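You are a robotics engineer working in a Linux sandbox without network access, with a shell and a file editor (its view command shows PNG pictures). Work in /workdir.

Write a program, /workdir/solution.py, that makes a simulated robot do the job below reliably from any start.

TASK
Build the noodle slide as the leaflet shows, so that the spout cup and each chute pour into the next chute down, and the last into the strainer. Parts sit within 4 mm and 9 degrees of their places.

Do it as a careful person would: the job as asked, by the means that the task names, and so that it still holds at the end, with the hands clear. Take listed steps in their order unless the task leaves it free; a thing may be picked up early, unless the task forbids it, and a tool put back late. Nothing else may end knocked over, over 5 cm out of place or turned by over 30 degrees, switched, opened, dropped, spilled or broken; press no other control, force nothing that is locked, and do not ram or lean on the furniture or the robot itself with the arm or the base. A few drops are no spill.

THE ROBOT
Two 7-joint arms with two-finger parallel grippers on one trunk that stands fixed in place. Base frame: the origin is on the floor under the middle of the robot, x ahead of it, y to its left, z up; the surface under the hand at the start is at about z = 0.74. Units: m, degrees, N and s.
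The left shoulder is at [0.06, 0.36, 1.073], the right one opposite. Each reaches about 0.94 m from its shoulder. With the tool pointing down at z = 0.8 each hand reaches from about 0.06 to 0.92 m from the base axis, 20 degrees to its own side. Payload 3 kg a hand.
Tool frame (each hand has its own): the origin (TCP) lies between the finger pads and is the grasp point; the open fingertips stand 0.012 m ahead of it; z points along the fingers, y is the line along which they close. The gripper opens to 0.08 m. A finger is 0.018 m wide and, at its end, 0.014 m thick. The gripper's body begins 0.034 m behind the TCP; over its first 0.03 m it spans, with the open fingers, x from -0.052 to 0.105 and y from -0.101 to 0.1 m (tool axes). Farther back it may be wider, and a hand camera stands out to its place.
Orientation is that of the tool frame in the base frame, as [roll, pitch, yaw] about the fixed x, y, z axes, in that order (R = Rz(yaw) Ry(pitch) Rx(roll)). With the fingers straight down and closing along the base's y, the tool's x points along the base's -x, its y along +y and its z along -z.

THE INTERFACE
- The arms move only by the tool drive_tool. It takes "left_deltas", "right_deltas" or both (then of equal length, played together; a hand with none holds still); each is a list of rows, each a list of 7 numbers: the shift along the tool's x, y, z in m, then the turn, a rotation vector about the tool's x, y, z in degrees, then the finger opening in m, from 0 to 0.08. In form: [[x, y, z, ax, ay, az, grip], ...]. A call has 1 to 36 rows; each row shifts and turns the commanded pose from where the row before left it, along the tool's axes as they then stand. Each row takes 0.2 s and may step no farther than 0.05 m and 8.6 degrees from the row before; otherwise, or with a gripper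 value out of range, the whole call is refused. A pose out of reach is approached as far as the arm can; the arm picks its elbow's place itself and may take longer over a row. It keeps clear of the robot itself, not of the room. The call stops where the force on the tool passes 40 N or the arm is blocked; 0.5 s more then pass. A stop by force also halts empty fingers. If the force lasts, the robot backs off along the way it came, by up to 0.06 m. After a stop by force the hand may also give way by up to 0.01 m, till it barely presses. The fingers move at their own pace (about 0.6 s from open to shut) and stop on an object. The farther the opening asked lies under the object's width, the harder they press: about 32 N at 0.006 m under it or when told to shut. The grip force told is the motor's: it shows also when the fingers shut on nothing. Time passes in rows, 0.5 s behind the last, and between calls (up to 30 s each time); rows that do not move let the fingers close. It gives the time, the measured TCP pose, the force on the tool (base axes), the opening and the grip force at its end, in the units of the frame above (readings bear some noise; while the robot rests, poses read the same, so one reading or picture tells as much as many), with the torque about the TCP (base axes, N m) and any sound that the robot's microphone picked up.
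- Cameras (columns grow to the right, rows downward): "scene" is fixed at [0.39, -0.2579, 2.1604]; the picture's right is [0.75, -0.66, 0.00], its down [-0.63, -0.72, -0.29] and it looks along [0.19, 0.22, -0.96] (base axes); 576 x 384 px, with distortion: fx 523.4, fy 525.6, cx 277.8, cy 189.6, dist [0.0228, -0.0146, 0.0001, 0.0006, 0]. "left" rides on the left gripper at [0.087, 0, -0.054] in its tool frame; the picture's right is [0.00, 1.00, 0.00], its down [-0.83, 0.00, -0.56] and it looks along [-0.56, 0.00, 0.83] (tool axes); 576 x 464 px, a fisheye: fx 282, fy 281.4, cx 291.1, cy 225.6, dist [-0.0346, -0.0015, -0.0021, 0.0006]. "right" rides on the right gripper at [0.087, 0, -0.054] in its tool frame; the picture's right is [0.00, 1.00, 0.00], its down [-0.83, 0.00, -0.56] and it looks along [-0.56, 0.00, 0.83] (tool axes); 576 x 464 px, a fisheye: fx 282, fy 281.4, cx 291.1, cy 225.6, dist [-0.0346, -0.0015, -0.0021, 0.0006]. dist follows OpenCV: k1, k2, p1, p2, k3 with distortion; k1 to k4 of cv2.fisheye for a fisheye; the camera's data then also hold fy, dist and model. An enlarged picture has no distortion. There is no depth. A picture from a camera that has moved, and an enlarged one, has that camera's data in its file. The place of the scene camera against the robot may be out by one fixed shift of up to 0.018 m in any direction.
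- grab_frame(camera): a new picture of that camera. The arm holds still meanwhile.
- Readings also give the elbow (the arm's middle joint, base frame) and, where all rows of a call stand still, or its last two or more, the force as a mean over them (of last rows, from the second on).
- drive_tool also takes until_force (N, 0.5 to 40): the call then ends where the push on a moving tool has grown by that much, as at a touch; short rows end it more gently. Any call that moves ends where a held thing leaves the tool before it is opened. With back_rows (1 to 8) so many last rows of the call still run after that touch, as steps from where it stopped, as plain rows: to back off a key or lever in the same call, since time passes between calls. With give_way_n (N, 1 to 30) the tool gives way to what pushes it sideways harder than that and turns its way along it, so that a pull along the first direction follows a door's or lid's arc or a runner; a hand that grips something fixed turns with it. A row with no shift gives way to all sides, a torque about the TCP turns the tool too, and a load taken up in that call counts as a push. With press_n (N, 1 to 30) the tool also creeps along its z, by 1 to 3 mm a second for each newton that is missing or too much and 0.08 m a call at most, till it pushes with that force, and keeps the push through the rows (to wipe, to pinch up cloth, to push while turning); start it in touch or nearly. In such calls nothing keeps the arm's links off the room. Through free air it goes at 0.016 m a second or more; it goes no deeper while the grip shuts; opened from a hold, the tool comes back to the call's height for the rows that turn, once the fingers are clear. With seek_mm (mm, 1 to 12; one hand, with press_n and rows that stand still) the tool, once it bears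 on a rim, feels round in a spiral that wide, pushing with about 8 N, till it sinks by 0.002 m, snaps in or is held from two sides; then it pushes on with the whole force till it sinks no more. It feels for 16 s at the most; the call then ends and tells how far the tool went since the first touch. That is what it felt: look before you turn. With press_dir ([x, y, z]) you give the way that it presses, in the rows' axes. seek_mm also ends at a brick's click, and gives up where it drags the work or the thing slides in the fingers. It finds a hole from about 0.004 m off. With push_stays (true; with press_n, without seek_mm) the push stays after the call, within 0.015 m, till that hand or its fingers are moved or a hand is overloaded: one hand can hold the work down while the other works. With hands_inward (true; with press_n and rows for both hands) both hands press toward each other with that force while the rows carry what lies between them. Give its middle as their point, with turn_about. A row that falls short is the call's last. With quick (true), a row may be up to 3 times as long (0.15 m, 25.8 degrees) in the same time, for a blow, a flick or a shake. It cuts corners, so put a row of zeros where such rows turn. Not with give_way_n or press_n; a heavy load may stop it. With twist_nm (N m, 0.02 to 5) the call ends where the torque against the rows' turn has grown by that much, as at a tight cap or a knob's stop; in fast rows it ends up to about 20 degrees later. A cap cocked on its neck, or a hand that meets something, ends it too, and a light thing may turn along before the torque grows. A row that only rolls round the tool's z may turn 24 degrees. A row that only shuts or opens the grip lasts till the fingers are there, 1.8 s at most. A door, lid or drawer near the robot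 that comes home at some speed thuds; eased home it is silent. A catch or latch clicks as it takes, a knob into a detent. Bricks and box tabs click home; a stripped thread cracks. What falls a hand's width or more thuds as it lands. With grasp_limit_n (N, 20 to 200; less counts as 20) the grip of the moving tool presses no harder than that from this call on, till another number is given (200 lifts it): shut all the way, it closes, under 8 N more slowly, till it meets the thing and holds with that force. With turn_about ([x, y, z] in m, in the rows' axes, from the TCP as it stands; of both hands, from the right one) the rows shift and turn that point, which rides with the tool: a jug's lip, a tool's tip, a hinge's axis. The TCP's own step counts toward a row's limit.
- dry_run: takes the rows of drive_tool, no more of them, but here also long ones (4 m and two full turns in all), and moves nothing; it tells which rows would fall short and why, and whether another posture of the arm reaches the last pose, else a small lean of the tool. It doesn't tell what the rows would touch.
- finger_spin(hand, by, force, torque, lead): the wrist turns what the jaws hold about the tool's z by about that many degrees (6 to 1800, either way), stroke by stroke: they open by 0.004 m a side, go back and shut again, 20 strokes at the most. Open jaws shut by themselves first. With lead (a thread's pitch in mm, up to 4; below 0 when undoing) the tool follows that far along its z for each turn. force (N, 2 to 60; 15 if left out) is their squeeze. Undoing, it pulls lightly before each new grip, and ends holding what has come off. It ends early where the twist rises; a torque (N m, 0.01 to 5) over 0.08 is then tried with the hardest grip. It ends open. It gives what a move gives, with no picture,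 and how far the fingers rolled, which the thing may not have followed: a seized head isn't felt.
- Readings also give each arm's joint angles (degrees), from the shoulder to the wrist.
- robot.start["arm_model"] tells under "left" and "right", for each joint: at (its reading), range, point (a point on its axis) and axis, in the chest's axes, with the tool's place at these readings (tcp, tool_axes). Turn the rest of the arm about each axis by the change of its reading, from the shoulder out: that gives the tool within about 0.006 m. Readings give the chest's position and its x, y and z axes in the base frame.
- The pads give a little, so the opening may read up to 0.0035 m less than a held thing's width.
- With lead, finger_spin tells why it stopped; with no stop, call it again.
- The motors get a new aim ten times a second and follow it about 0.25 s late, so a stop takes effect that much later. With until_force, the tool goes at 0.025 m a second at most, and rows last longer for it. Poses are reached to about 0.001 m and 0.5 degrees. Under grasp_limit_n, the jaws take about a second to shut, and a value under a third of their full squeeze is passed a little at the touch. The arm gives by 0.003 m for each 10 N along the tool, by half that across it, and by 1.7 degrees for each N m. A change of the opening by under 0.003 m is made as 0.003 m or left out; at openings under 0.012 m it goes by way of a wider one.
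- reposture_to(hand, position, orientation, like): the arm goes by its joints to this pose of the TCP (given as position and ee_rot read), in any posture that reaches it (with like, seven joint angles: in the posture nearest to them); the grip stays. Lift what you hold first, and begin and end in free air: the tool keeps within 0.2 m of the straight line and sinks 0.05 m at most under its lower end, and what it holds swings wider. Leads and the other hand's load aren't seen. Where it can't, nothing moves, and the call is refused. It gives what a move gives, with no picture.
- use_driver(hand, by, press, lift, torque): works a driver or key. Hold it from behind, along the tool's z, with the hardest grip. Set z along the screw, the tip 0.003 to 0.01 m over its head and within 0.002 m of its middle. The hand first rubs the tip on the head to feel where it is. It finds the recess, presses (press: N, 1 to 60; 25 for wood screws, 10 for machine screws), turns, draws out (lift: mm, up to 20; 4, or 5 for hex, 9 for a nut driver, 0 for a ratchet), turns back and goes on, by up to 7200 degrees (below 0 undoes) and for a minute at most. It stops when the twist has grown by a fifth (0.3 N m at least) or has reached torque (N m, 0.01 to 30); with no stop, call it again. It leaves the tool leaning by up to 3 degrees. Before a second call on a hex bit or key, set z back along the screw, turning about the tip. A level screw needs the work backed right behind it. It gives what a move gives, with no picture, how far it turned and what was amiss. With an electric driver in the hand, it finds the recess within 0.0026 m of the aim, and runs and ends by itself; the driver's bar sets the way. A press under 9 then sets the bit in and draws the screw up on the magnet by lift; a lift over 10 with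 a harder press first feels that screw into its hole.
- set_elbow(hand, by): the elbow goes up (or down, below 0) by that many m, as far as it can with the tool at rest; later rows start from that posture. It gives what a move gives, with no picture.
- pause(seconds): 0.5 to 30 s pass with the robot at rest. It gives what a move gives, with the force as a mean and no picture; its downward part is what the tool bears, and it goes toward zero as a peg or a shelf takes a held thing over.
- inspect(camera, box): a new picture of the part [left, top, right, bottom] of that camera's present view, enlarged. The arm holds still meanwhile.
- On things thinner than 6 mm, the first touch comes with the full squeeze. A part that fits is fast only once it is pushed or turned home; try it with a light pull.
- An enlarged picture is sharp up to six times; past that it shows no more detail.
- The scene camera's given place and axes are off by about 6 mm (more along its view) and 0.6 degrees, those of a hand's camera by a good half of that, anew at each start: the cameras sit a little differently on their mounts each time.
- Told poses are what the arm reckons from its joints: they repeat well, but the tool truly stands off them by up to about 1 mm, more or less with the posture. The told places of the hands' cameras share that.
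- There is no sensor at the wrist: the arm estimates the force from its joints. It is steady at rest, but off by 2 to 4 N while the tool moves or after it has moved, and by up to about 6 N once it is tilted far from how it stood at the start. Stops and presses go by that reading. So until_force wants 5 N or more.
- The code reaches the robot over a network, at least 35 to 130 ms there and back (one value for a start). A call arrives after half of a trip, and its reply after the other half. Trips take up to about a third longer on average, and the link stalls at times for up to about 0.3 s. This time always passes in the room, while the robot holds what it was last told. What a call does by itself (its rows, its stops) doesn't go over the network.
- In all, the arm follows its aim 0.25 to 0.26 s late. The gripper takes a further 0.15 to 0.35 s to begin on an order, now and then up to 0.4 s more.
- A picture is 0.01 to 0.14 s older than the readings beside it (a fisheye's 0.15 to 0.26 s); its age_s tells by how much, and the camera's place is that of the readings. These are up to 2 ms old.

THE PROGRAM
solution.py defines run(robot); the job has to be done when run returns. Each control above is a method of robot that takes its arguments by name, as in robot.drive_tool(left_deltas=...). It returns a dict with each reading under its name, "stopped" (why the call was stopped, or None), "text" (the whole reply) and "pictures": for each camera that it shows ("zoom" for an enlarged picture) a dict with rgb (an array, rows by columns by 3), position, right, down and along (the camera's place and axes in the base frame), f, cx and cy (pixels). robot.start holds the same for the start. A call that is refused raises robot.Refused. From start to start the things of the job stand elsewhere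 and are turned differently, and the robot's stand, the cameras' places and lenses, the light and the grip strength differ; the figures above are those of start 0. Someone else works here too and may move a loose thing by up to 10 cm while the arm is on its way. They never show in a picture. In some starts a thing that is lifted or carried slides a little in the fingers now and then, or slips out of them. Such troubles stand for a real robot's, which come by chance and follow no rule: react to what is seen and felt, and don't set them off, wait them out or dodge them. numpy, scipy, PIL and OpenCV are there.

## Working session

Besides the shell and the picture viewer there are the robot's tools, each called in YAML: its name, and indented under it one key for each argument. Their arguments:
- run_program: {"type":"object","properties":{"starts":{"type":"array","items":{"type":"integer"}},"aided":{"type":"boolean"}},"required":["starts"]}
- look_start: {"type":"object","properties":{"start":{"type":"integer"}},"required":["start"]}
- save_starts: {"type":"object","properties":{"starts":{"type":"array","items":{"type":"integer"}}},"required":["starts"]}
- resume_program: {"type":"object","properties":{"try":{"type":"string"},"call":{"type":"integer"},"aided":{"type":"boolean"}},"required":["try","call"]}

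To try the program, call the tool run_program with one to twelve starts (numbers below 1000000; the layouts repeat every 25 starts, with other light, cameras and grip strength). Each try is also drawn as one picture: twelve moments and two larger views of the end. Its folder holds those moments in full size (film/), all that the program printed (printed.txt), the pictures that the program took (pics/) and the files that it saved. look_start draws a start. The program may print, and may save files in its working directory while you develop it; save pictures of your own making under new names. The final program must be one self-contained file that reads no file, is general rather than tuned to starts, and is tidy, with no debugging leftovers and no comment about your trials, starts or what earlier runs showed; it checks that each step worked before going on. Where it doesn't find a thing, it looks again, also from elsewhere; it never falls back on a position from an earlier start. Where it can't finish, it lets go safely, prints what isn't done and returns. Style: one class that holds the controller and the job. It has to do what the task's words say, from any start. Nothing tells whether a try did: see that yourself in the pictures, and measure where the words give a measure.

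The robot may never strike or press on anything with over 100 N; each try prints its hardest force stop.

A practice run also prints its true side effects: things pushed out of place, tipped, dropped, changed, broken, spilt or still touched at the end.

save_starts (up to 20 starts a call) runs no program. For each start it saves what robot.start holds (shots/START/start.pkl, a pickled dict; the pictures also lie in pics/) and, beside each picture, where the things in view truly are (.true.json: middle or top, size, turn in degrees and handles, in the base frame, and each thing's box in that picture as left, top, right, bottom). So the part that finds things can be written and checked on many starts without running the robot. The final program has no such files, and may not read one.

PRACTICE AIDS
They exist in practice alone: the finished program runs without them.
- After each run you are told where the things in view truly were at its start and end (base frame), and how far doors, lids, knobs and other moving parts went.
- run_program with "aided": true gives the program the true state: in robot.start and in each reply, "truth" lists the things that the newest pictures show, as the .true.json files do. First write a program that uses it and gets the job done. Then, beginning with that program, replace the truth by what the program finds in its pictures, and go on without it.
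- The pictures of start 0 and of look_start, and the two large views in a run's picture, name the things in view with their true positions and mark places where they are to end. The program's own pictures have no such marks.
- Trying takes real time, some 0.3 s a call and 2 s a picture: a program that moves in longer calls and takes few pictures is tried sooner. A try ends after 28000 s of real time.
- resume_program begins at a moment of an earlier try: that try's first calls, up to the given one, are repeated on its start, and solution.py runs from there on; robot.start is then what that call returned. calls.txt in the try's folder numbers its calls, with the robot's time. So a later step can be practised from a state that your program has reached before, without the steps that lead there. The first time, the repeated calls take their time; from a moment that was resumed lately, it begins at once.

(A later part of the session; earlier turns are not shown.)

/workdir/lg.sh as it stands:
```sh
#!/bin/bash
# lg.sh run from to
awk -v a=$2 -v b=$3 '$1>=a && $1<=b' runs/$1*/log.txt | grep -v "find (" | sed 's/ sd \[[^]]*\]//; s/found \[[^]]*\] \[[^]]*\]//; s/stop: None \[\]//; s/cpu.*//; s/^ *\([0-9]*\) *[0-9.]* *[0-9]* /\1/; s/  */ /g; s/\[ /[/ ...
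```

run_program:
  starts: [22,110,135,106,111,117,118,121]
  aided: true

```text
start 22: the program ran to its end; ended at 481 s after 224 calls; force stops 0; side effects: none; picture: runs/029_start22/film.png
truly, at the start (base frame, m): noodle basin middle [0.757, -0.119, 0.756], turned -91.0 degrees; shortest pillar middle [0.732, 0.322, 0.769], turned 1.0 degrees; short pillar middle [0.676, 0.321, 0.793], turned 1.0 degrees; tall pillar middle [0.62, 0.32, 0.818], turned 1.0 degrees; tallest pillar middle [0.564, 0.318, 0.836], turned 1.0 degrees; bamboo chute middle [0.652, 0.099, 0.77], turned 1.0 degrees; bamboo chute middle [0.65, 0.175, 0.77], turned 1.0 degrees; bamboo chute middle [0.67, 0.24, 0.77], turned -179.0 degrees; spout cup middle [0.817, -0.349, 0.775], turned -41.0 degrees; spout cup lid middle [0.698, -0.443, 0.756], turned -93.0 degrees; water pump middle [0.819, -0.453, 0.771], turned 19.0 degrees; noodle strainer middle [0.71, -0.372, 0.764], turned 176.0 degrees; relish dish middle [0.619, -0.32, 0.757], turned 121.0 degrees; relish dish middle [0.582, -0.485, 0.757], turned -76.0 degrees; blue tray middle [0.712, -0.417, 0.747], turned -94.0 degrees; cream tray middle [0.651, 0.205, 0.747], turned 1.0 degrees
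truly, at the end (base frame, m): noodle basin middle [0.633, -0.119, 0.756], turned -91.0 degrees; shortest pillar middle [0.558, -0.156, 0.777], turned -91.0 degrees; short pillar middle [0.64, -0.209, 0.801], turned 89.0 degrees; tall pillar middle [0.699, -0.126, 0.826], turned 180.0 degrees; tallest pillar middle [0.701, -0.015, 0.844], turned -1.0 degrees; bamboo chute middle [0.558, -0.158, 0.813], turned 89.0 degrees; bamboo chute middle [0.642, -0.21, 0.862], turned 179.0 degrees; bamboo chute middle [0.699, -0.124, 0.911], turned -91.0 degrees; spout cup middle [0.701, -0.028, 0.953], turned -93.0 degrees; spout cup lid middle [0.701, -0.016, 0.989], turned -121.0 degrees; water pump middle [0.64, -0.009, 0.779], turned -5.0 degrees; noodle strainer middle [0.571, -0.061, 0.767], turned -2.0 degrees; relish dish middle [0.629, -0.145, 0.777], turned 29.0 degrees; relish dish middle [0.646, -0.081, 0.777], turned -155.0 degrees; blue tray middle [0.712, -0.417, 0.747], turned -94.0 degrees; yellow t-shirt middle [0.886, -0.658, 0.772], its own corners (two of the hem, then the upper outer ends) [[0.879, -0.579, 0.741], [0.888, -0.651, 0.741], [0.786, -0.707, 0.741], [0.961, -0.603, 0.741]], the middle of its top edge [0.861, -0.742, 0.745], 20% lying open
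Trouble: the short pillar slipped out of the fingers.
Trouble: the grip has to be planned anew.
The noodle slide is built.
VERDICT ok

start 110: the program ran to its end; ended at 512 s after 236 calls; force stops 0; side effects: none; picture: runs/029_start110/film.png
truly, at the start (base frame, m): noodle basin middle [0.796, -0.132, 0.756], turned 178.0 degrees; shortest pillar middle [0.789, 0.33, 0.769], turned 1.0 degrees; short pillar middle [0.733, 0.329, 0.793], turned 1.0 degrees; tall pillar middle [0.677, 0.328, 0.818], turned 1.0 degrees; tallest pillar middle [0.621, 0.328, 0.836], turned 1.0 degrees; bamboo chute middle [0.706, 0.108, 0.77], turned 1.0 degrees; bamboo chute middle [0.705, 0.184, 0.77], turned 1.0 degrees; bamboo chute middle [0.704, 0.26, 0.77], turned 1.0 degrees; spout cup middle [0.85, -0.424, 0.775], turned 142.0 degrees; spout cup lid middle [0.728, -0.463, 0.756], turned 164.0 degrees; water pump middle [0.934, -0.513, 0.768], turned -4.0 degrees; noodle strainer middle [0.729, -0.368, 0.764], turned -101.0 degrees; relish dish middle [0.618, -0.395, 0.757], turned -170.0 degrees; relish dish middle [0.657, -0.476, 0.757], turned 76.0 degrees; blue tray middle [0.748, -0.412, 0.747], turned -106.0 degrees; cream tray middle [0.706, 0.214, 0.747], turned 1.0 degrees
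truly, at the end (base frame, m): noodle basin middle [0.714, -0.093, 0.756], turned 178.0 degrees; shortest pillar middle [0.68, -0.017, 0.777], turned 177.0 degrees; short pillar middle [0.623, -0.097, 0.801], turned 178.0 degrees; tall pillar middle [0.706, -0.158, 0.826], turned 178.0 degrees; tallest pillar middle [0.816, -0.163, 0.844], turned 91.0 degrees; bamboo chute middle [0.678, -0.017, 0.813], turned -3.0 degrees; bamboo chute middle [0.624, -0.098, 0.862], turned 88.0 degrees; bamboo chute middle [0.708, -0.158, 0.911], turned 178.0 degrees; spout cup middle [0.803, -0.164, 0.953], turned -176.0 degrees; spout cup lid middle [0.815, -0.163, 0.989], turned -115.0 degrees; water pump middle [0.824, -0.101, 0.779], turned 87.0 degrees; noodle strainer middle [0.774, -0.031, 0.766], turned -164.0 degrees; relish dish middle [0.688, -0.088, 0.777], turned 90.0 degrees; relish dish middle [0.751, -0.106, 0.777], turned -44.0 degrees; cream tray middle [0.706, 0.214, 0.747], turned 1.0 degrees; blue tray middle [0.748, -0.412, 0.747], turned -106.0 degrees
Trouble: the grip has to be planned anew.
The noodle slide is built.
VERDICT ok

start 135: the program ran to its end; ended at 597 s after 271 calls; force stops 0; side effects: none; picture: runs/029_start135/film.png
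truly, at the start (base frame, m): noodle basin middle [0.796, -0.132, 0.756], turned 178.0 degrees; shortest pillar middle [0.789, 0.33, 0.769], turned 1.0 degrees; short pillar middle [0.733, 0.329, 0.793], turned 1.0 degrees; tall pillar middle [0.677, 0.328, 0.818], turned 1.0 degrees; tallest pillar middle [0.621, 0.328, 0.836], turned 1.0 degrees; bamboo chute middle [0.706, 0.108, 0.77], turned 1.0 degrees; bamboo chute middle [0.705, 0.184, 0.77], turned 1.0 degrees; bamboo chute middle [0.704, 0.26, 0.77], turned 1.0 degrees; spout cup middle [0.85, -0.424, 0.775], turned 142.0 degrees; spout cup lid middle [0.728, -0.463, 0.756], turned 164.0 degrees; water pump middle [0.934, -0.513, 0.768], turned -4.0 degrees; noodle strainer middle [0.729, -0.368, 0.764], turned -101.0 degrees; relish dish middle [0.618, -0.395, 0.757], turned -170.0 degrees; relish dish middle [0.657, -0.476, 0.757], turned 76.0 degrees; cream tray middle [0.706, 0.214, 0.747], turned 1.0 degrees; blue tray middle [0.748, -0.412, 0.747], turned -106.0 degrees
truly, at the end (base frame, m): noodle basin middle [0.712, -0.063, 0.756], turned 180.0 degrees; shortest pillar middle [0.675, 0.012, 0.777], turned 180.0 degrees; short pillar middle [0.622, -0.071, 0.801], turned -177.0 degrees; tall pillar middle [0.706, -0.129, 0.826], turned 179.0 degrees; tallest pillar middle [0.816, -0.13, 0.844], turned 89.0 degrees; bamboo chute middle [0.673, 0.011, 0.813], turned 0.0 degrees; bamboo chute middle [0.622, -0.072, 0.862], turned 90.0 degrees; bamboo chute middle [0.708, -0.13, 0.911], turned 180.0 degrees; spout cup middle [0.804, -0.131, 0.953], turned -179.0 degrees; spout cup lid middle [0.816, -0.13, 0.989], turned -14.0 degrees; water pump middle [0.822, -0.068, 0.779], turned -2.0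 degrees; noodle strainer middle [0.771, 0.0, 0.766], turned -85.0 degrees; relish dish middle [0.686, -0.059, 0.777], turned 118.0 degrees; relish dish middle [0.75, -0.075, 0.777], turned -103.0 degrees; cream tray middle [0.706, 0.214, 0.747], turned 1.0 degrees; blue tray middle [0.748, -0.412, 0.747], turned -106.0 degrees
Trouble: the basin didn't slide along.
Trouble: the strainer didn't sink into its place.
The noodle slide is built.
VERDICT ok

start 106: the program ran to its end; ended at 1156 s after 423 calls; force stops 0; side effects: none; picture: runs/029_start106/film.png
truly, at the start (base frame, m): noodle basin middle [0.791, -0.022, 0.756], turned -167.0 degrees; shortest pillar middle [0.793, 0.407, 0.769], turned 0.0 degrees; short pillar middle [0.737, 0.407, 0.793], turned 0.0 degrees; tall pillar middle [0.681, 0.407, 0.818], turned 0.0 degrees; tallest pillar middle [0.625, 0.407, 0.836], turned 0.0 degrees; bamboo chute middle [0.708, 0.186, 0.77], turned 0.0 degrees; bamboo chute middle [0.707, 0.262, 0.77], turned 0.0 degrees; bamboo chute middle [0.707, 0.338, 0.77], turned 0.0 degrees; spout cup middle [0.934, -0.348, 0.771], turned 84.0 degrees; spout cup lid middle [0.73, -0.44, 0.756], turned -179.0 degrees; water pump middle [0.939, -0.443, 0.768], turned 55.0 degrees; noodle strainer middle [0.762, -0.36, 0.764], turned -98.0 degrees; relish dish middle [0.646, -0.307, 0.757], turned 10.0 degrees; relish dish middle [0.607, -0.447, 0.757], turned -59.0 degrees; cream tray middle [0.709, 0.292, 0.747], turned 0.0 degrees; blue tray middle [0.734, -0.385, 0.747], turned -89.0 degrees
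truly, at the end (base frame, m): noodle basin middle [0.762, -0.036, 0.756], turned 127.0 degrees; shortest pillar middle [0.794, 0.418, 0.769], turned 1.0 degrees; short pillar middle [0.738, 0.417, 0.793], turned 1.0 degrees; tall pillar middle [0.682, 0.417, 0.818], turned 1.0 degrees; tallest pillar middle [0.626, 0.416, 0.836], turned 1.0 degrees; bamboo chute middle [0.711, 0.196, 0.77], turned 1.0 degrees; bamboo chute middle [0.71, 0.272, 0.77], turned 1.0 degrees; bamboo chute middle [0.709, 0.348, 0.77], turned 1.0 degrees; spout cup middle [0.934, -0.348, 0.771], turned 84.0 degrees; spout cup lid middle [0.73, -0.44, 0.756], turned -179.0 degrees; water pump middle [0.705, -0.367, 0.766], turned 99.0 degrees; noodle strainer middle [0.762, -0.36, 0.764], turned -98.0 degrees; relish dish middle [0.646, -0.307, 0.757], turned 10.0 degrees; relish dish middle [0.607, -0.447, 0.757], turned -59.0 degrees; cream tray middle [0.712, 0.302, 0.747], turned 1.0 degrees; blue tray middle [0.734, -0.385, 0.747], turned -89.0 degrees
Trouble: the basin didn't slide along.
Trouble: the pump slipped out of the fingers.
Trouble: the pump isn't to be seen.
Not done: pump, strainer, dish, dish, shortest pillar, chute, short pillar, chute, tall pillar, chute, tallest pillar, spout cup, lid
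VERDICT ['pump 270mm -28/89', 'strainer 328mm 0/0', 'dish 268mm 0/0']

start 111: the program ran to its end; ended at 535 s after 237 calls; force stops 0; side effects: none; picture: runs/029_start111/film.png
truly, at the start (base frame, m): noodle basin middle [0.785, -0.08, 0.756], turned -90.0 degrees; shortest pillar middle [0.798, 0.36, 0.769], turned -3.0 degrees; short pillar middle [0.742, 0.363, 0.793], turned -3.0 degrees; tall pillar middle [0.686, 0.367, 0.818], turned -3.0 degrees; tallest pillar middle [0.63, 0.37, 0.836], turned -3.0 degrees; bamboo chute middle [0.665, 0.148, 0.77], turned -5.0 degrees; bamboo chute middle [0.704, 0.22, 0.77], turned -3.0 degrees; bamboo chute middle [0.708, 0.296, 0.77], turned -3.0 degrees; spout cup middle [0.933, -0.296, 0.771], turned 64.0 degrees; spout cup lid middle [0.74, -0.425, 0.756], turned -180.0 degrees; water pump middle [0.923, -0.463, 0.768], turned 128.0 degrees; noodle strainer middle [0.761, -0.313, 0.764], turned 35.0 degrees; relish dish middle [0.652, -0.356, 0.757], turned 52.0 degrees; relish dish middle [0.636, -0.453, 0.757], turned -117.0 degrees; cream tray middle [0.707, 0.25, 0.747], turned -3.0 degrees; blue tray middle [0.745, -0.37, 0.747], turned -90.0 degrees
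truly, at the end (base frame, m): noodle basin middle [0.68, -0.077, 0.756], turned -90.0 degrees; shortest pillar middle [0.606, -0.115, 0.777], turned -90.0 degrees; short pillar middle [0.688, -0.167, 0.801], turned -180.0 degrees; tall pillar middle [0.747, -0.082, 0.826], turned 180.0 degrees; tallest pillar middle [0.747, 0.028, 0.844], turned 90.0 degrees; bamboo chute middle [0.69, -0.167, 0.862], turned 180.0 degrees; bamboo chute middle [0.605, -0.117, 0.813], turned 90.0 degrees; bamboo chute middle [0.747, -0.08, 0.911], turned -89.0 degrees; spout cup middle [0.746, 0.016, 0.953], turned -90.0 degrees; spout cup lid middle [0.746, 0.029, 0.989], turned -58.0 degrees; water pump middle [0.684, 0.033, 0.779], turned -180.0 degrees; noodle strainer middle [0.616, -0.019, 0.766], turned -59.0 degrees; relish dish middle [0.676, -0.103, 0.777], turned 42.0 degrees; relish dish middle [0.693, -0.039, 0.777], turned -108.0 degrees; cream tray middle [0.707, 0.25, 0.747], turned -3.0 degrees; blue tray middle [0.745, -0.37, 0.747], turned -90.0 degrees
The noodle slide is built.
VERDICT ok

start 117: the program ran to its end; ended at 677 s after 316 calls; force stops 0; side effects: none; picture: runs/029_start117/film.png
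truly, at the start (base frame, m): noodle basin middle [0.778, 0.028, 0.756], turned -99.0 degrees; shortest pillar middle [0.745, 0.479, 0.769], turned -2.0 degrees; short pillar middle [0.689, 0.482, 0.793], turned -2.0 degrees; tall pillar middle [0.633, 0.484, 0.818], turned -2.0 degrees; tallest pillar middle [0.577, 0.487, 0.836], turned -2.0 degrees; bamboo chute middle [0.612, 0.273, 0.77], turned -1.0 degrees; bamboo chute middle [0.653, 0.338, 0.77], turned -2.0 degrees; bamboo chute middle [0.623, 0.413, 0.77], turned -10.0 degrees; spout cup middle [0.889, -0.229, 0.771], turned -90.0 degrees; spout cup lid middle [0.687, -0.329, 0.756], turned 179.0 degrees; water pump middle [0.805, -0.353, 0.771], turned -122.0 degrees; noodle strainer middle [0.727, -0.202, 0.764], turned 64.0 degrees; relish dish middle [0.581, -0.191, 0.757], turned -61.0 degrees; relish dish middle [0.592, -0.317, 0.757], turned 179.0 degrees; blue tray middle [0.693, -0.274, 0.747], turned -91.0 degrees; cream tray middle [0.656, 0.368, 0.747], turned -2.0 degrees
truly, at the end (base frame, m): noodle basin middle [0.653, 0.007, 0.756], turned -99.0 degrees; shortest pillar middle [0.574, -0.019, 0.777], turned -99.0 degrees; short pillar middle [0.647, -0.083, 0.801], turned -98.0 degrees; tall pillar middle [0.717, -0.008, 0.826], turned -99.0 degrees; tallest pillar middle [0.734, 0.101, 0.844], turned -99.0 degrees; bamboo chute middle [0.574, -0.021, 0.813], turned 82.0 degrees; bamboo chute middle [0.649, -0.083, 0.862], turned 172.0 degrees; bamboo chute middle [0.718, -0.007, 0.911], turned -99.0 degrees; spout cup middle [0.732, 0.088, 0.953], turned -99.0 degrees; spout cup lid middle [0.734, 0.102, 0.989], turned 51.0 degrees; water pump middle [0.674, 0.115, 0.779],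 turned -100.0 degrees; noodle strainer middle [0.598, 0.075, 0.767], turned -9.0 degrees; relish dish middle [0.671, 0.043, 0.777], turned 54.0 degrees; relish dish middle [0.646, -0.018, 0.777], turned -97.0 degrees; cream tray middle [0.656, 0.368, 0.747], turned -2.0 degrees; blue tray middle [0.693, -0.274, 0.747], turned -91.0 degrees
Trouble: the strainer didn't sink into its place.
The noodle slide is built.
VERDICT ok

start 118: the program ran to its end; ended at 445 s after 201 calls; force stops 0; side effects: none; picture: runs/029_start118/film.png
truly, at the start (base frame, m): noodle basin middle [0.805, 0.025, 0.756], turned 167.0 degrees; shortest pillar middle [0.784, 0.456, 0.769], turned -1.0 degrees; short pillar middle [0.728, 0.457, 0.793], turned -1.0 degrees; tall pillar middle [0.672, 0.458, 0.818], turned -1.0 degrees; tallest pillar middle [0.616, 0.459, 0.836], turned -1.0 degrees; bamboo chute middle [0.694, 0.237, 0.77], turned -1.0 degrees; bamboo chute middle [0.695, 0.313, 0.77], turned -1.0 degrees; bamboo chute middle [0.697, 0.389, 0.77], turned -1.0 degrees; spout cup middle [0.94, -0.25, 0.771], turned 113.0 degrees; spout cup lid middle [0.762, -0.376, 0.756], turned 30.0 degrees; water pump middle [0.814, -0.267, 0.771], turned 70.0 degrees; noodle strainer middle [0.74, -0.275, 0.764], turned 180.0 degrees; relish dish middle [0.62, -0.246, 0.757], turned -58.0 degrees; relish dish middle [0.664, -0.394, 0.757], turned 49.0 degrees; cream tray middle [0.698, 0.343, 0.747], turned -1.0 degrees; blue tray middle [0.745, -0.32, 0.747], turned -90.0 degrees
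truly, at the end (base frame, m): noodle basin middle [0.713, -0.013, 0.756], turned 108.0 degrees; shortest pillar middle [0.773, 0.046, 0.777], turned -162.0 degrees; short pillar middle [0.678, 0.07, 0.801], turned -162.0 degrees; tall pillar middle [0.649, -0.029, 0.826], turned -162.0 degrees; tallest pillar middle [0.682, -0.133, 0.844], turned 109.0 degrees; bamboo chute middle [0.772, 0.047, 0.813], turned -72.0 degrees; bamboo chute middle [0.676, 0.069, 0.862], turned 18.0 degrees; bamboo chute middle [0.649, -0.03, 0.911], turned 108.0 degrees; spout cup middle [0.678, -0.121, 0.953], turned 109.0 degrees; spout cup lid middle [0.682, -0.132, 0.989], turned 151.0 degrees; water pump middle [0.743, -0.119, 0.779], turned 18.0 degrees; noodle strainer middle [0.792, -0.049, 0.767], turned 46.0 degrees; relish dish middle [0.709, 0.014, 0.777], turned 45.0 degrees; relish dish middle [0.713, -0.053, 0.777], turned -109.0 degrees; cream tray middle [0.698, 0.343, 0.747], turned -1.0 degrees; blue tray middle [0.745, -0.32, 0.747], turned -90.0 degrees
The noodle slide is built.
VERDICT ok

start 121: the program ran to its end; ended at 471 s after 216 calls; force stops 0; side effects: none; picture: runs/029_start121/film.png
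truly, at the start (base frame, m): noodle basin middle [0.805, 0.024, 0.756], turned -92.0 degrees; shortest pillar middle [0.789, 0.465, 0.769], turned 0.0 degrees; short pillar middle [0.733, 0.465, 0.793], turned 0.0 degrees; tall pillar middle [0.677, 0.465, 0.818], turned 0.0 degrees; tallest pillar middle [0.621, 0.465, 0.836], turned 0.0 degrees; bamboo chute middle [0.703, 0.244, 0.77], turned 0.0 degrees; bamboo chute middle [0.659, 0.324, 0.77], turned 1.0 degrees; bamboo chute middle [0.683, 0.396, 0.77], turned -171.0 degrees; spout cup middle [0.911, -0.198, 0.771], turned 107.0 degrees; spout cup lid middle [0.74, -0.325, 0.756], turned 180.0 degrees; water pump middle [0.858, -0.352, 0.771], turned 137.0 degrees; noodle strainer middle [0.769, -0.242, 0.764], turned -121.0 degrees; relish dish middle [0.669, -0.183, 0.757], turned 109.0 degrees; relish dish middle [0.645, -0.315, 0.757], turned 180.0 degrees; cream tray middle [0.705, 0.35, 0.747], turned 0.0 degrees; blue tray middle [0.745, -0.27, 0.747], turned -90.0 degrees
truly, at the end (base frame, m): noodle basin middle [0.692, 0.004, 0.756], turned -92.0 degrees; short pillar middle [0.697, -0.086, 0.801], turned 178.0 degrees; tall pillar middle [0.758, -0.004, 0.826], turned 178.0 degrees; tallest pillar middle [0.762, 0.106, 0.844], turned -1.0 degrees; bamboo chute middle [0.617, -0.034, 0.813], turned 88.0 degrees; bamboo chute middle [0.699, -0.087, 0.862], turned 178.0 degrees; bamboo chute middle [0.758, -0.003, 0.911], turned -92.0 degrees; spout cup middle [0.761, 0.093, 0.953], turned -92.0 degrees; spout cup lid middle [0.762, 0.106, 0.989], turned -49.0 degrees; water pump middle [0.7, 0.113, 0.779], turned 175.0 degrees; noodle strainer middle [0.63, 0.065, 0.766], turned -126.0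 degrees; relish dish middle [0.705, 0.042, 0.777], turned -5.0 degrees; relish dish middle [0.687, -0.022, 0.777], turned 154.0 degrees; cream tray middle [0.705, 0.35, 0.747], turned 0.0 degrees; blue tray middle [0.745, -0.27, 0.747], turned -90.0 degrees; yellow t-shirt middle [0.935, -0.508, 0.772], its own corners (two of the hem, then the upper outer ends) [[0.929, -0.429, 0.741], [0.938, -0.502, 0.741], [0.836, -0.557, 0.741], [1.011, -0.454, 0.741]], the middle of its top edge [0.911, -0.592, 0.745], 20% lying open
Trouble: the grip has to be planned anew.
The noodle slide is built.
VERDICT ok
```

```bash
cd /workdir && echo == 106; ./lg.sh 029_start106 20 100 175 | grep -v "PIC\|set_elbow" | head -44; echo == 135;  ./lg.sh 029_start135 20 70 175 | grep -v "PIC\|set_elbow" | head -22; echo == 117;  ./lg.sh 029_start117 0 900 150 | grep -B7 "lower RAISES" | grep -v PIC | head -24
```

```text
== 106
22 fit1 basin like 0.53 share 0.78 step [-0.2 -1. -0.1 -0. -0. 0.1] err [-0.1 0.8 -0.1] yaw -0.2 lean 0.0/0
22 exam basin like 0.53 share 0.78 step [-0.2 -1. -0.1 -0. -0. 0.1] err [-0.1 0.8 -0.1] yaw -0.2 lean 0.0/0
23 drive left 3 {'uf': 7} [645.6 -54. 774.1] F [0.8 0.5 0.] w 0.0216 
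25 !!MOVED noodle basin [-28. -14. 0.] to [0.762, -0.036, 0.756] yaw -167.0 127.0 tilt 0 foot 0.74 [('right', [0.6804, -0.5369, 1.1206]), ('left', [0.6727, 0.0825, 0.7727])]
25 !!MOVED shortest pillar [1. 11. 0.] to [0.794, 0.418, 0.769] yaw 0.0 1.0 tilt 0 foot 0.744 [('right', [0.6804, -0.5369, 1.1206]), ('left', [0.6727, 0.0825, 0.7727])]
25 !!MOVED short pillar [1. 10. 0.] to [0.738, 0.417, 0.793] yaw 0.0 1.0 tilt 0 foot 0.744 [('right', [0.6804, -0.5369, 1.1206]), ('left', [0.6727, 0.0825, 0.7727])]
25 !!MOVED tall pillar [1. 10. 0.] to [0.682, 0.417, 0.818] yaw 0.0 1.0 tilt 0 foot 0.744 [('right', [0.6804, -0.5369, 1.1206]), ('left', [0.6727, 0.0825, 0.7727])]
25 !!MOVED tallest pillar [1. 9. 0.] to [0.626, 0.416, 0.836] yaw 0.0 1.0 tilt 0 foot 0.744 [('right', [0.6804, -0.5369, 1.1206]), ('left', [0.6727, 0.0825, 0.7727])]
25 !!MOVED bamboo chute [3. 10. 0.] to [0.711, 0.196, 0.77] yaw 0.0 1.0 tilt 0 foot 0.744 [('right', [0.6804, -0.5369, 1.1206]), ('left', [0.6727, 0.0825, 0.7727])]
25 !!MOVED bamboo chute [3. 10. 0.] to [0.71, 0.272, 0.77] yaw 0.0 1.0 tilt 0 foot 0.744 [('right', [0.6804, -0.5369, 1.1206]), ('left', [0.6727, 0.0825, 0.7727])]
25 !!MOVED bamboo chute [2. 10. 0.] to [0.709, 0.348, 0.77] yaw 0.0 1.0 tilt 0 foot 0.744 [('right', [0.6804, -0.5369, 1.1206]), ('left', [0.6727, 0.0825, 0.7727])]
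25 !!MOVED cream tray [3. 10. 0.] to [0.712, 0.302, 0.747] yaw 0.0 1.0 tilt 0 foot 0.74 [('right', [0.6804, -0.5369, 1.1206]), ('left', [0.6727, 0.0825, 0.7727])]
25 drive left 26 {'uf': 25} [672.7 82.5 772.7] F [-0.2 1.4 0.6] w 0.011 
33 fit3 basin like 0.59 share 1.00 step [0. 0.5 0.2 -0. 0. 0.4] err [0.9 -0.8 0.1] yaw 0.1 lean 0.1/0
33 fit3 basin like 0.58 share 1.00 step [-0. 0.8 0.4 -0. 0. 0.5] err [0.9 -0.8 0.] yaw 0.1 lean 0.1/0
33 fit3 basin like 0.60 share 1.00 step [-0.3 0.9 0.4 -0. 0. 0.2] err [0.9 -0.8 0.1] yaw 0.1 lean 0.1/0
33 fit3 basin like 0.59 share 1.00 step [0. 0. 0.1 -0. 0. 0.] err [0.8 -0.8 0.1] yaw 0.1 lean 0.1/0
33 check_slide 
33 slide_basin RAISES ("the basin didn't slide along")
33 draw_basin_near RAISES ("the basin didn't slide along")
33 draw_basin_near 
33 plan pump right final=False effort 15.4 tilt 40 open 62/44 along 0 
35 fit1 pump like 0.39 share 1.00 step [-0.2 1. 0.1 0. -0.1 -0.] err [0.6 -0.6 0.] yaw 35.0 lean 0.1/0
35 exam pump like 0.39 share 1.00 step [-0.2 1. 0.1 0. -0.1 -0.] err [0.6 -0.6 0.] yaw 35.0 lean 0.1/0
36 drive right 3 {'uf': 7} [939.1 -443.4 783.3] F [3.1 -2. -0.6] w 0.0621 
38 fetch w 44.4 err [0.7 -0.5 -0.2] yaw 34.7 lean 0.2/0 
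38 plan pump right final=False effort 7.3 tilt 40 open 62/44 along -1 
41 fit1 pump like 0.21 share 0.72 step [-0.6 -0.4 0. -0.3 0.6 0.1] err [0.2 0. 0.] yaw 35.0 lean 0.8/1
43 drive right 1 {'uf': 6} [657.9 -374.8 787.2] F [1. -3.7 -1.3] w 0.0444 stop: force [] 
43 lower twist 0 gap -0.3 err [-0.3 -0.3 0.1] yaw 34.9 lean 0.2/0 
44 deliver ==== open 13 
44 plan pump right final=True effort 0.8 tilt 10 open 62/44 along 0 
46 fit1 pump like 0.55 share 1.00 step [0.3 -0.6 0.1 0. -0.1 -0.] err [0.3 -1.1 0.2] yaw 34.9 lean 0.2/0
46 exam pump like 0.55 share 1.00 step [0.3 -0.6 0.1 0. -0.1 -0.] err [0.3 -1.1 0.2] yaw 34.9 lean 0.2/0
47 drive right 3 {'uf': 7} [658. -375.2 785.1] F [1.3 -1.6 -0.4] w 0.0623 
49 drive right 2 {} [658.6 -375.5 835.3] F [4.1 -1.4 -1.1] w 0.0345 stop: stopped in row 2 (right hand): the held thing left the tool; the commanded pose is now the md one [] 
50 fetch RAISES ('the pump slipped out of the fingers')
54 fit2 pump like 0.09 share 0.70 step [-0. 0.2 -0. -0. -0. 0.] err [317.5 37. 3.8] yaw -10.5 lean 0.0/89
54 fit2 pump like 0.05 share 0.70 step [-0.4 0.2 0. -0. -0. -0.] err [322. 49.2 6.6] yaw -12.5 lean 0.0/89
54 fit2 pump like 0.07 share 0.65 step [0.5 -0.5 -0. 0. 0. -0.] err [326.4 56.7 6.] yaw -27.3 lean 0.0/89
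59 fit3 pump like 0.10 share 0.68 step [-0.1 -0.9 -0.1 0. -0. -0.] err [319.9 38.2 3.2] yaw -9.7 lean 0.0/89
59 fit3 pump like 0.09 share 0.71 step [0.2 -0.2 -0.2 0. -0. 0.] err [317.8 37.1 5.1] yaw -9.3 lean 0.0/89
59 fit3 pump like 0.09 share 0.74 step [0. -0.4 -0.1 0. -0. -0.] err [315. 36.9 6.4] yaw -8.3 lean 0.0/89
64 fit3 pump like 0.09 share 0.68 step [-0.2 0.5 -0.2 -0. -0. 0.] err [319.4 37.1 3.6] yaw -17.2 lean 0.0/89
== 135
22 fit1 basin like 0.50 share 0.80 step [-0.4 -0.5 0.1 -0. 0. 0.1] err [-0.3 -0.5 0.1] yaw 0.0 lean 0.0/0
22 exam basin like 0.50 share 0.80 step [-0.4 -0.5 0.1 -0. 0. 0.1] err [-0.3 -0.5 0.1] yaw 0.0 lean 0.0/0
23 drive left 3 {'uf': 7} [647.2 -128.1 773.2] F [-0.1 1. 0.6] w 0.0218 
25 !!MOVED noodle basin [-80. 40. 0.] to [0.716, -0.092, 0.756] yaw 178.0 178.0 tilt 0 foot 0.74 [('right', [0.6789, -0.5618, 1.1202]), ('left', [0.5675, -0.0871, 0.7736])]
25 drive left 2 {'uf': 25} [567.5 -87.1 773.6] F [2.3 -2.9 0.3] w 0.0026 
26 !!MOVED noodle basin [58. -38. 1.] to [0.774, -0.13, 0.757] yaw 178.0 -179.0 tilt 0 foot 0.74 [('right', [0.6789, -0.5616, 1.1203]), ('left', [0.5664, -0.0876, 0.8221])]
27 !!MOVED noodle basin [16. -11. -1.] to [0.79, -0.141, 0.756] yaw -179.0 -179.0 tilt 0 foot 0.74 [('right', [0.679, -0.5619, 1.1203]), ('left', [0.6821, 0.3701, 1.1187])]
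33 fit3 basin like 0.51 share 1.00 step [-0.5 0.1 0. -0.1 0. 0.3] err [0.4 0.7 0.3] yaw -0.5 lean 0.1/0
33 fit3 basin like 0.50 share 1.00 step [-0.6 -0. 0.3 -0.1 0. -0.2] err [0.4 0.7 0.3] yaw -0.5 lean 0.1/0
33 fit3 basin like 0.50 share 1.00 step [-0. 0.3 1.6 -0.1 0. -0.2] err [0.5 0.8 0.1] yaw -0.5 lean 0.1/0
33 fit3 basin like 0.51 share 1.00 step [-0. -0. 0.3 -0.1 0. -0.] err [0.4 0.7 0.3] yaw -0.5 lean 0.1/0
33 check_slide 
33 slide_basin RAISES ("the basin didn't slide along")
33 draw_basin_near RAISES ("the basin didn't slide along")
36 fit1 basin like 0.48 share 0.80 step [0.4 0.4 0. -0. 0. 0.2] err [0.1 0.3 0.] yaw -0.3 lean 0.0/0
36 exam basin like 0.48 share 0.80 step [0.4 0.4 0. -0. 0. 0.2] err [0.1 0.3 0.] yaw -0.3 lean 0.0/0
37 drive left 3 {'uf': 7} [641.9 -142. 772.5] F [0.3 0.3 0.5] w 0.0218 
39 !!MOVED noodle basin [-78. 78. 0.] to [0.712, -0.063, 0.756] yaw -179.0 180.0 tilt 0 foot 0.74 [('right', [0.6784, -0.5624, 1.1205]), ('left', [0.5638, -0.0616, 0.7726])]
39 drive left 3 {'uf': 25} [563.8 -61.6 772.6] F [0.5 -2.5 0.9] w 0.0026 
47 fit3 basin like 0.48 share 1.00 step [0.1 1.1 0.1 0. 0. -0.5] err [0.2 -0. 0.1] yaw -0.6 lean 0.0/0
47 check_slide 
47 slide_basin ('left', array([0.7, -0.1, 0.7]), np.float64(-179.51702228189478), 'err [0.2 -0.1 0.] yaw -0.6 lean 0.0/0') 
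== 117
69 fetch w 58.8 err [-0.4 0.1 0.1] yaw 0.0 lean 0.3/0 
69 plan strainer right final=True effort 0.0 tilt -0 open 80/62 along -0 
70 !!SLID noodle strainer [-0.8 1.6 1.8] tilt 5 z 0.79
71 fit1 strainer like 0.38 share 0.77 step [-2.2 -0.3 -0.7 -0.8 1.6 0.] err [-2.2 0.3 5.3] yaw 0.0 lean 1.9/5
71 fit1 basin like 0.43 share 0.42 step [0.1 -0.6 -0.2 0.1 -0.1 -0.] err [-0.4 -0.2 -0.2] yaw 0.2 lean 0.1/0
73 drive right 1 {'uf': 6} [598.7 72.7 794.2] F [0.4 1.6 1.5] w 0.0584 stop: force [] 
74 lower RAISES ("the strainer didn't sink into its place")
--
81 fit3 pump like 0.60 share 1.00 step [-0.2 -0.2 0.9 0.4 -0.2 0.1] err [-0.1 -1.3 0.9] yaw -43.6 lean 0.5/0
81 check_slide 
82 plan strainer right final=True effort 0.6 tilt 2 open 80/62 along 1 
84 fit1 strainer like 0.40 share 0.77 step [-0.1 0.4 0.1 0.4 0.1 -0.] err [-1.9 0.7 5.3] yaw 0.0 lean 0.5/5
84 fit1 basin like 0.46 share 0.43 step [-0.9 -0.6 -0.4 0. -0.1 -0.] err [-0.3 -0.1 -0.4] yaw 0.2 lean 0.1/0
86 drive right 1 {'uf': 6} [597.8 73.1 793.2] F [-0.8 1.3 0.7] w 0.0584 stop: force [] 
87 lower RAISES ("the strainer didn't sink into its place")
--
94 fit3 pump like 0.63 share 1.00 step [-0.1 -0.7 1.1 -0.3 -0.1 0.] err [-0. -1.5 1.1] yaw -43.7 lean 0.3/0
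94 check_slide 
95 plan strainer right final=True effort 1.6 tilt 2 open 80/62 along 1 
97 fit1 strainer like 0.40 share 0.78 step [0.1 0.2 -0. 0.2 -0.1 -0.] err [-1.9 -0. 5.1] yaw 0.0 lean 0.5/4
97 fit1 basin like 0.43 share 0.43 step [-0.8 -0.3 -0.2 0.1 -0.1 -0.] err [-0.1 -0.3 -0.2] yaw 0.2 lean 0.1/0
99 drive right 1 {'uf': 6} [598.4 73. 794.3] F [0. 1.9 1.4] w 0.0584 stop: force [] 
100 lower RAISES ("the strainer didn't sink into its place")
--
```

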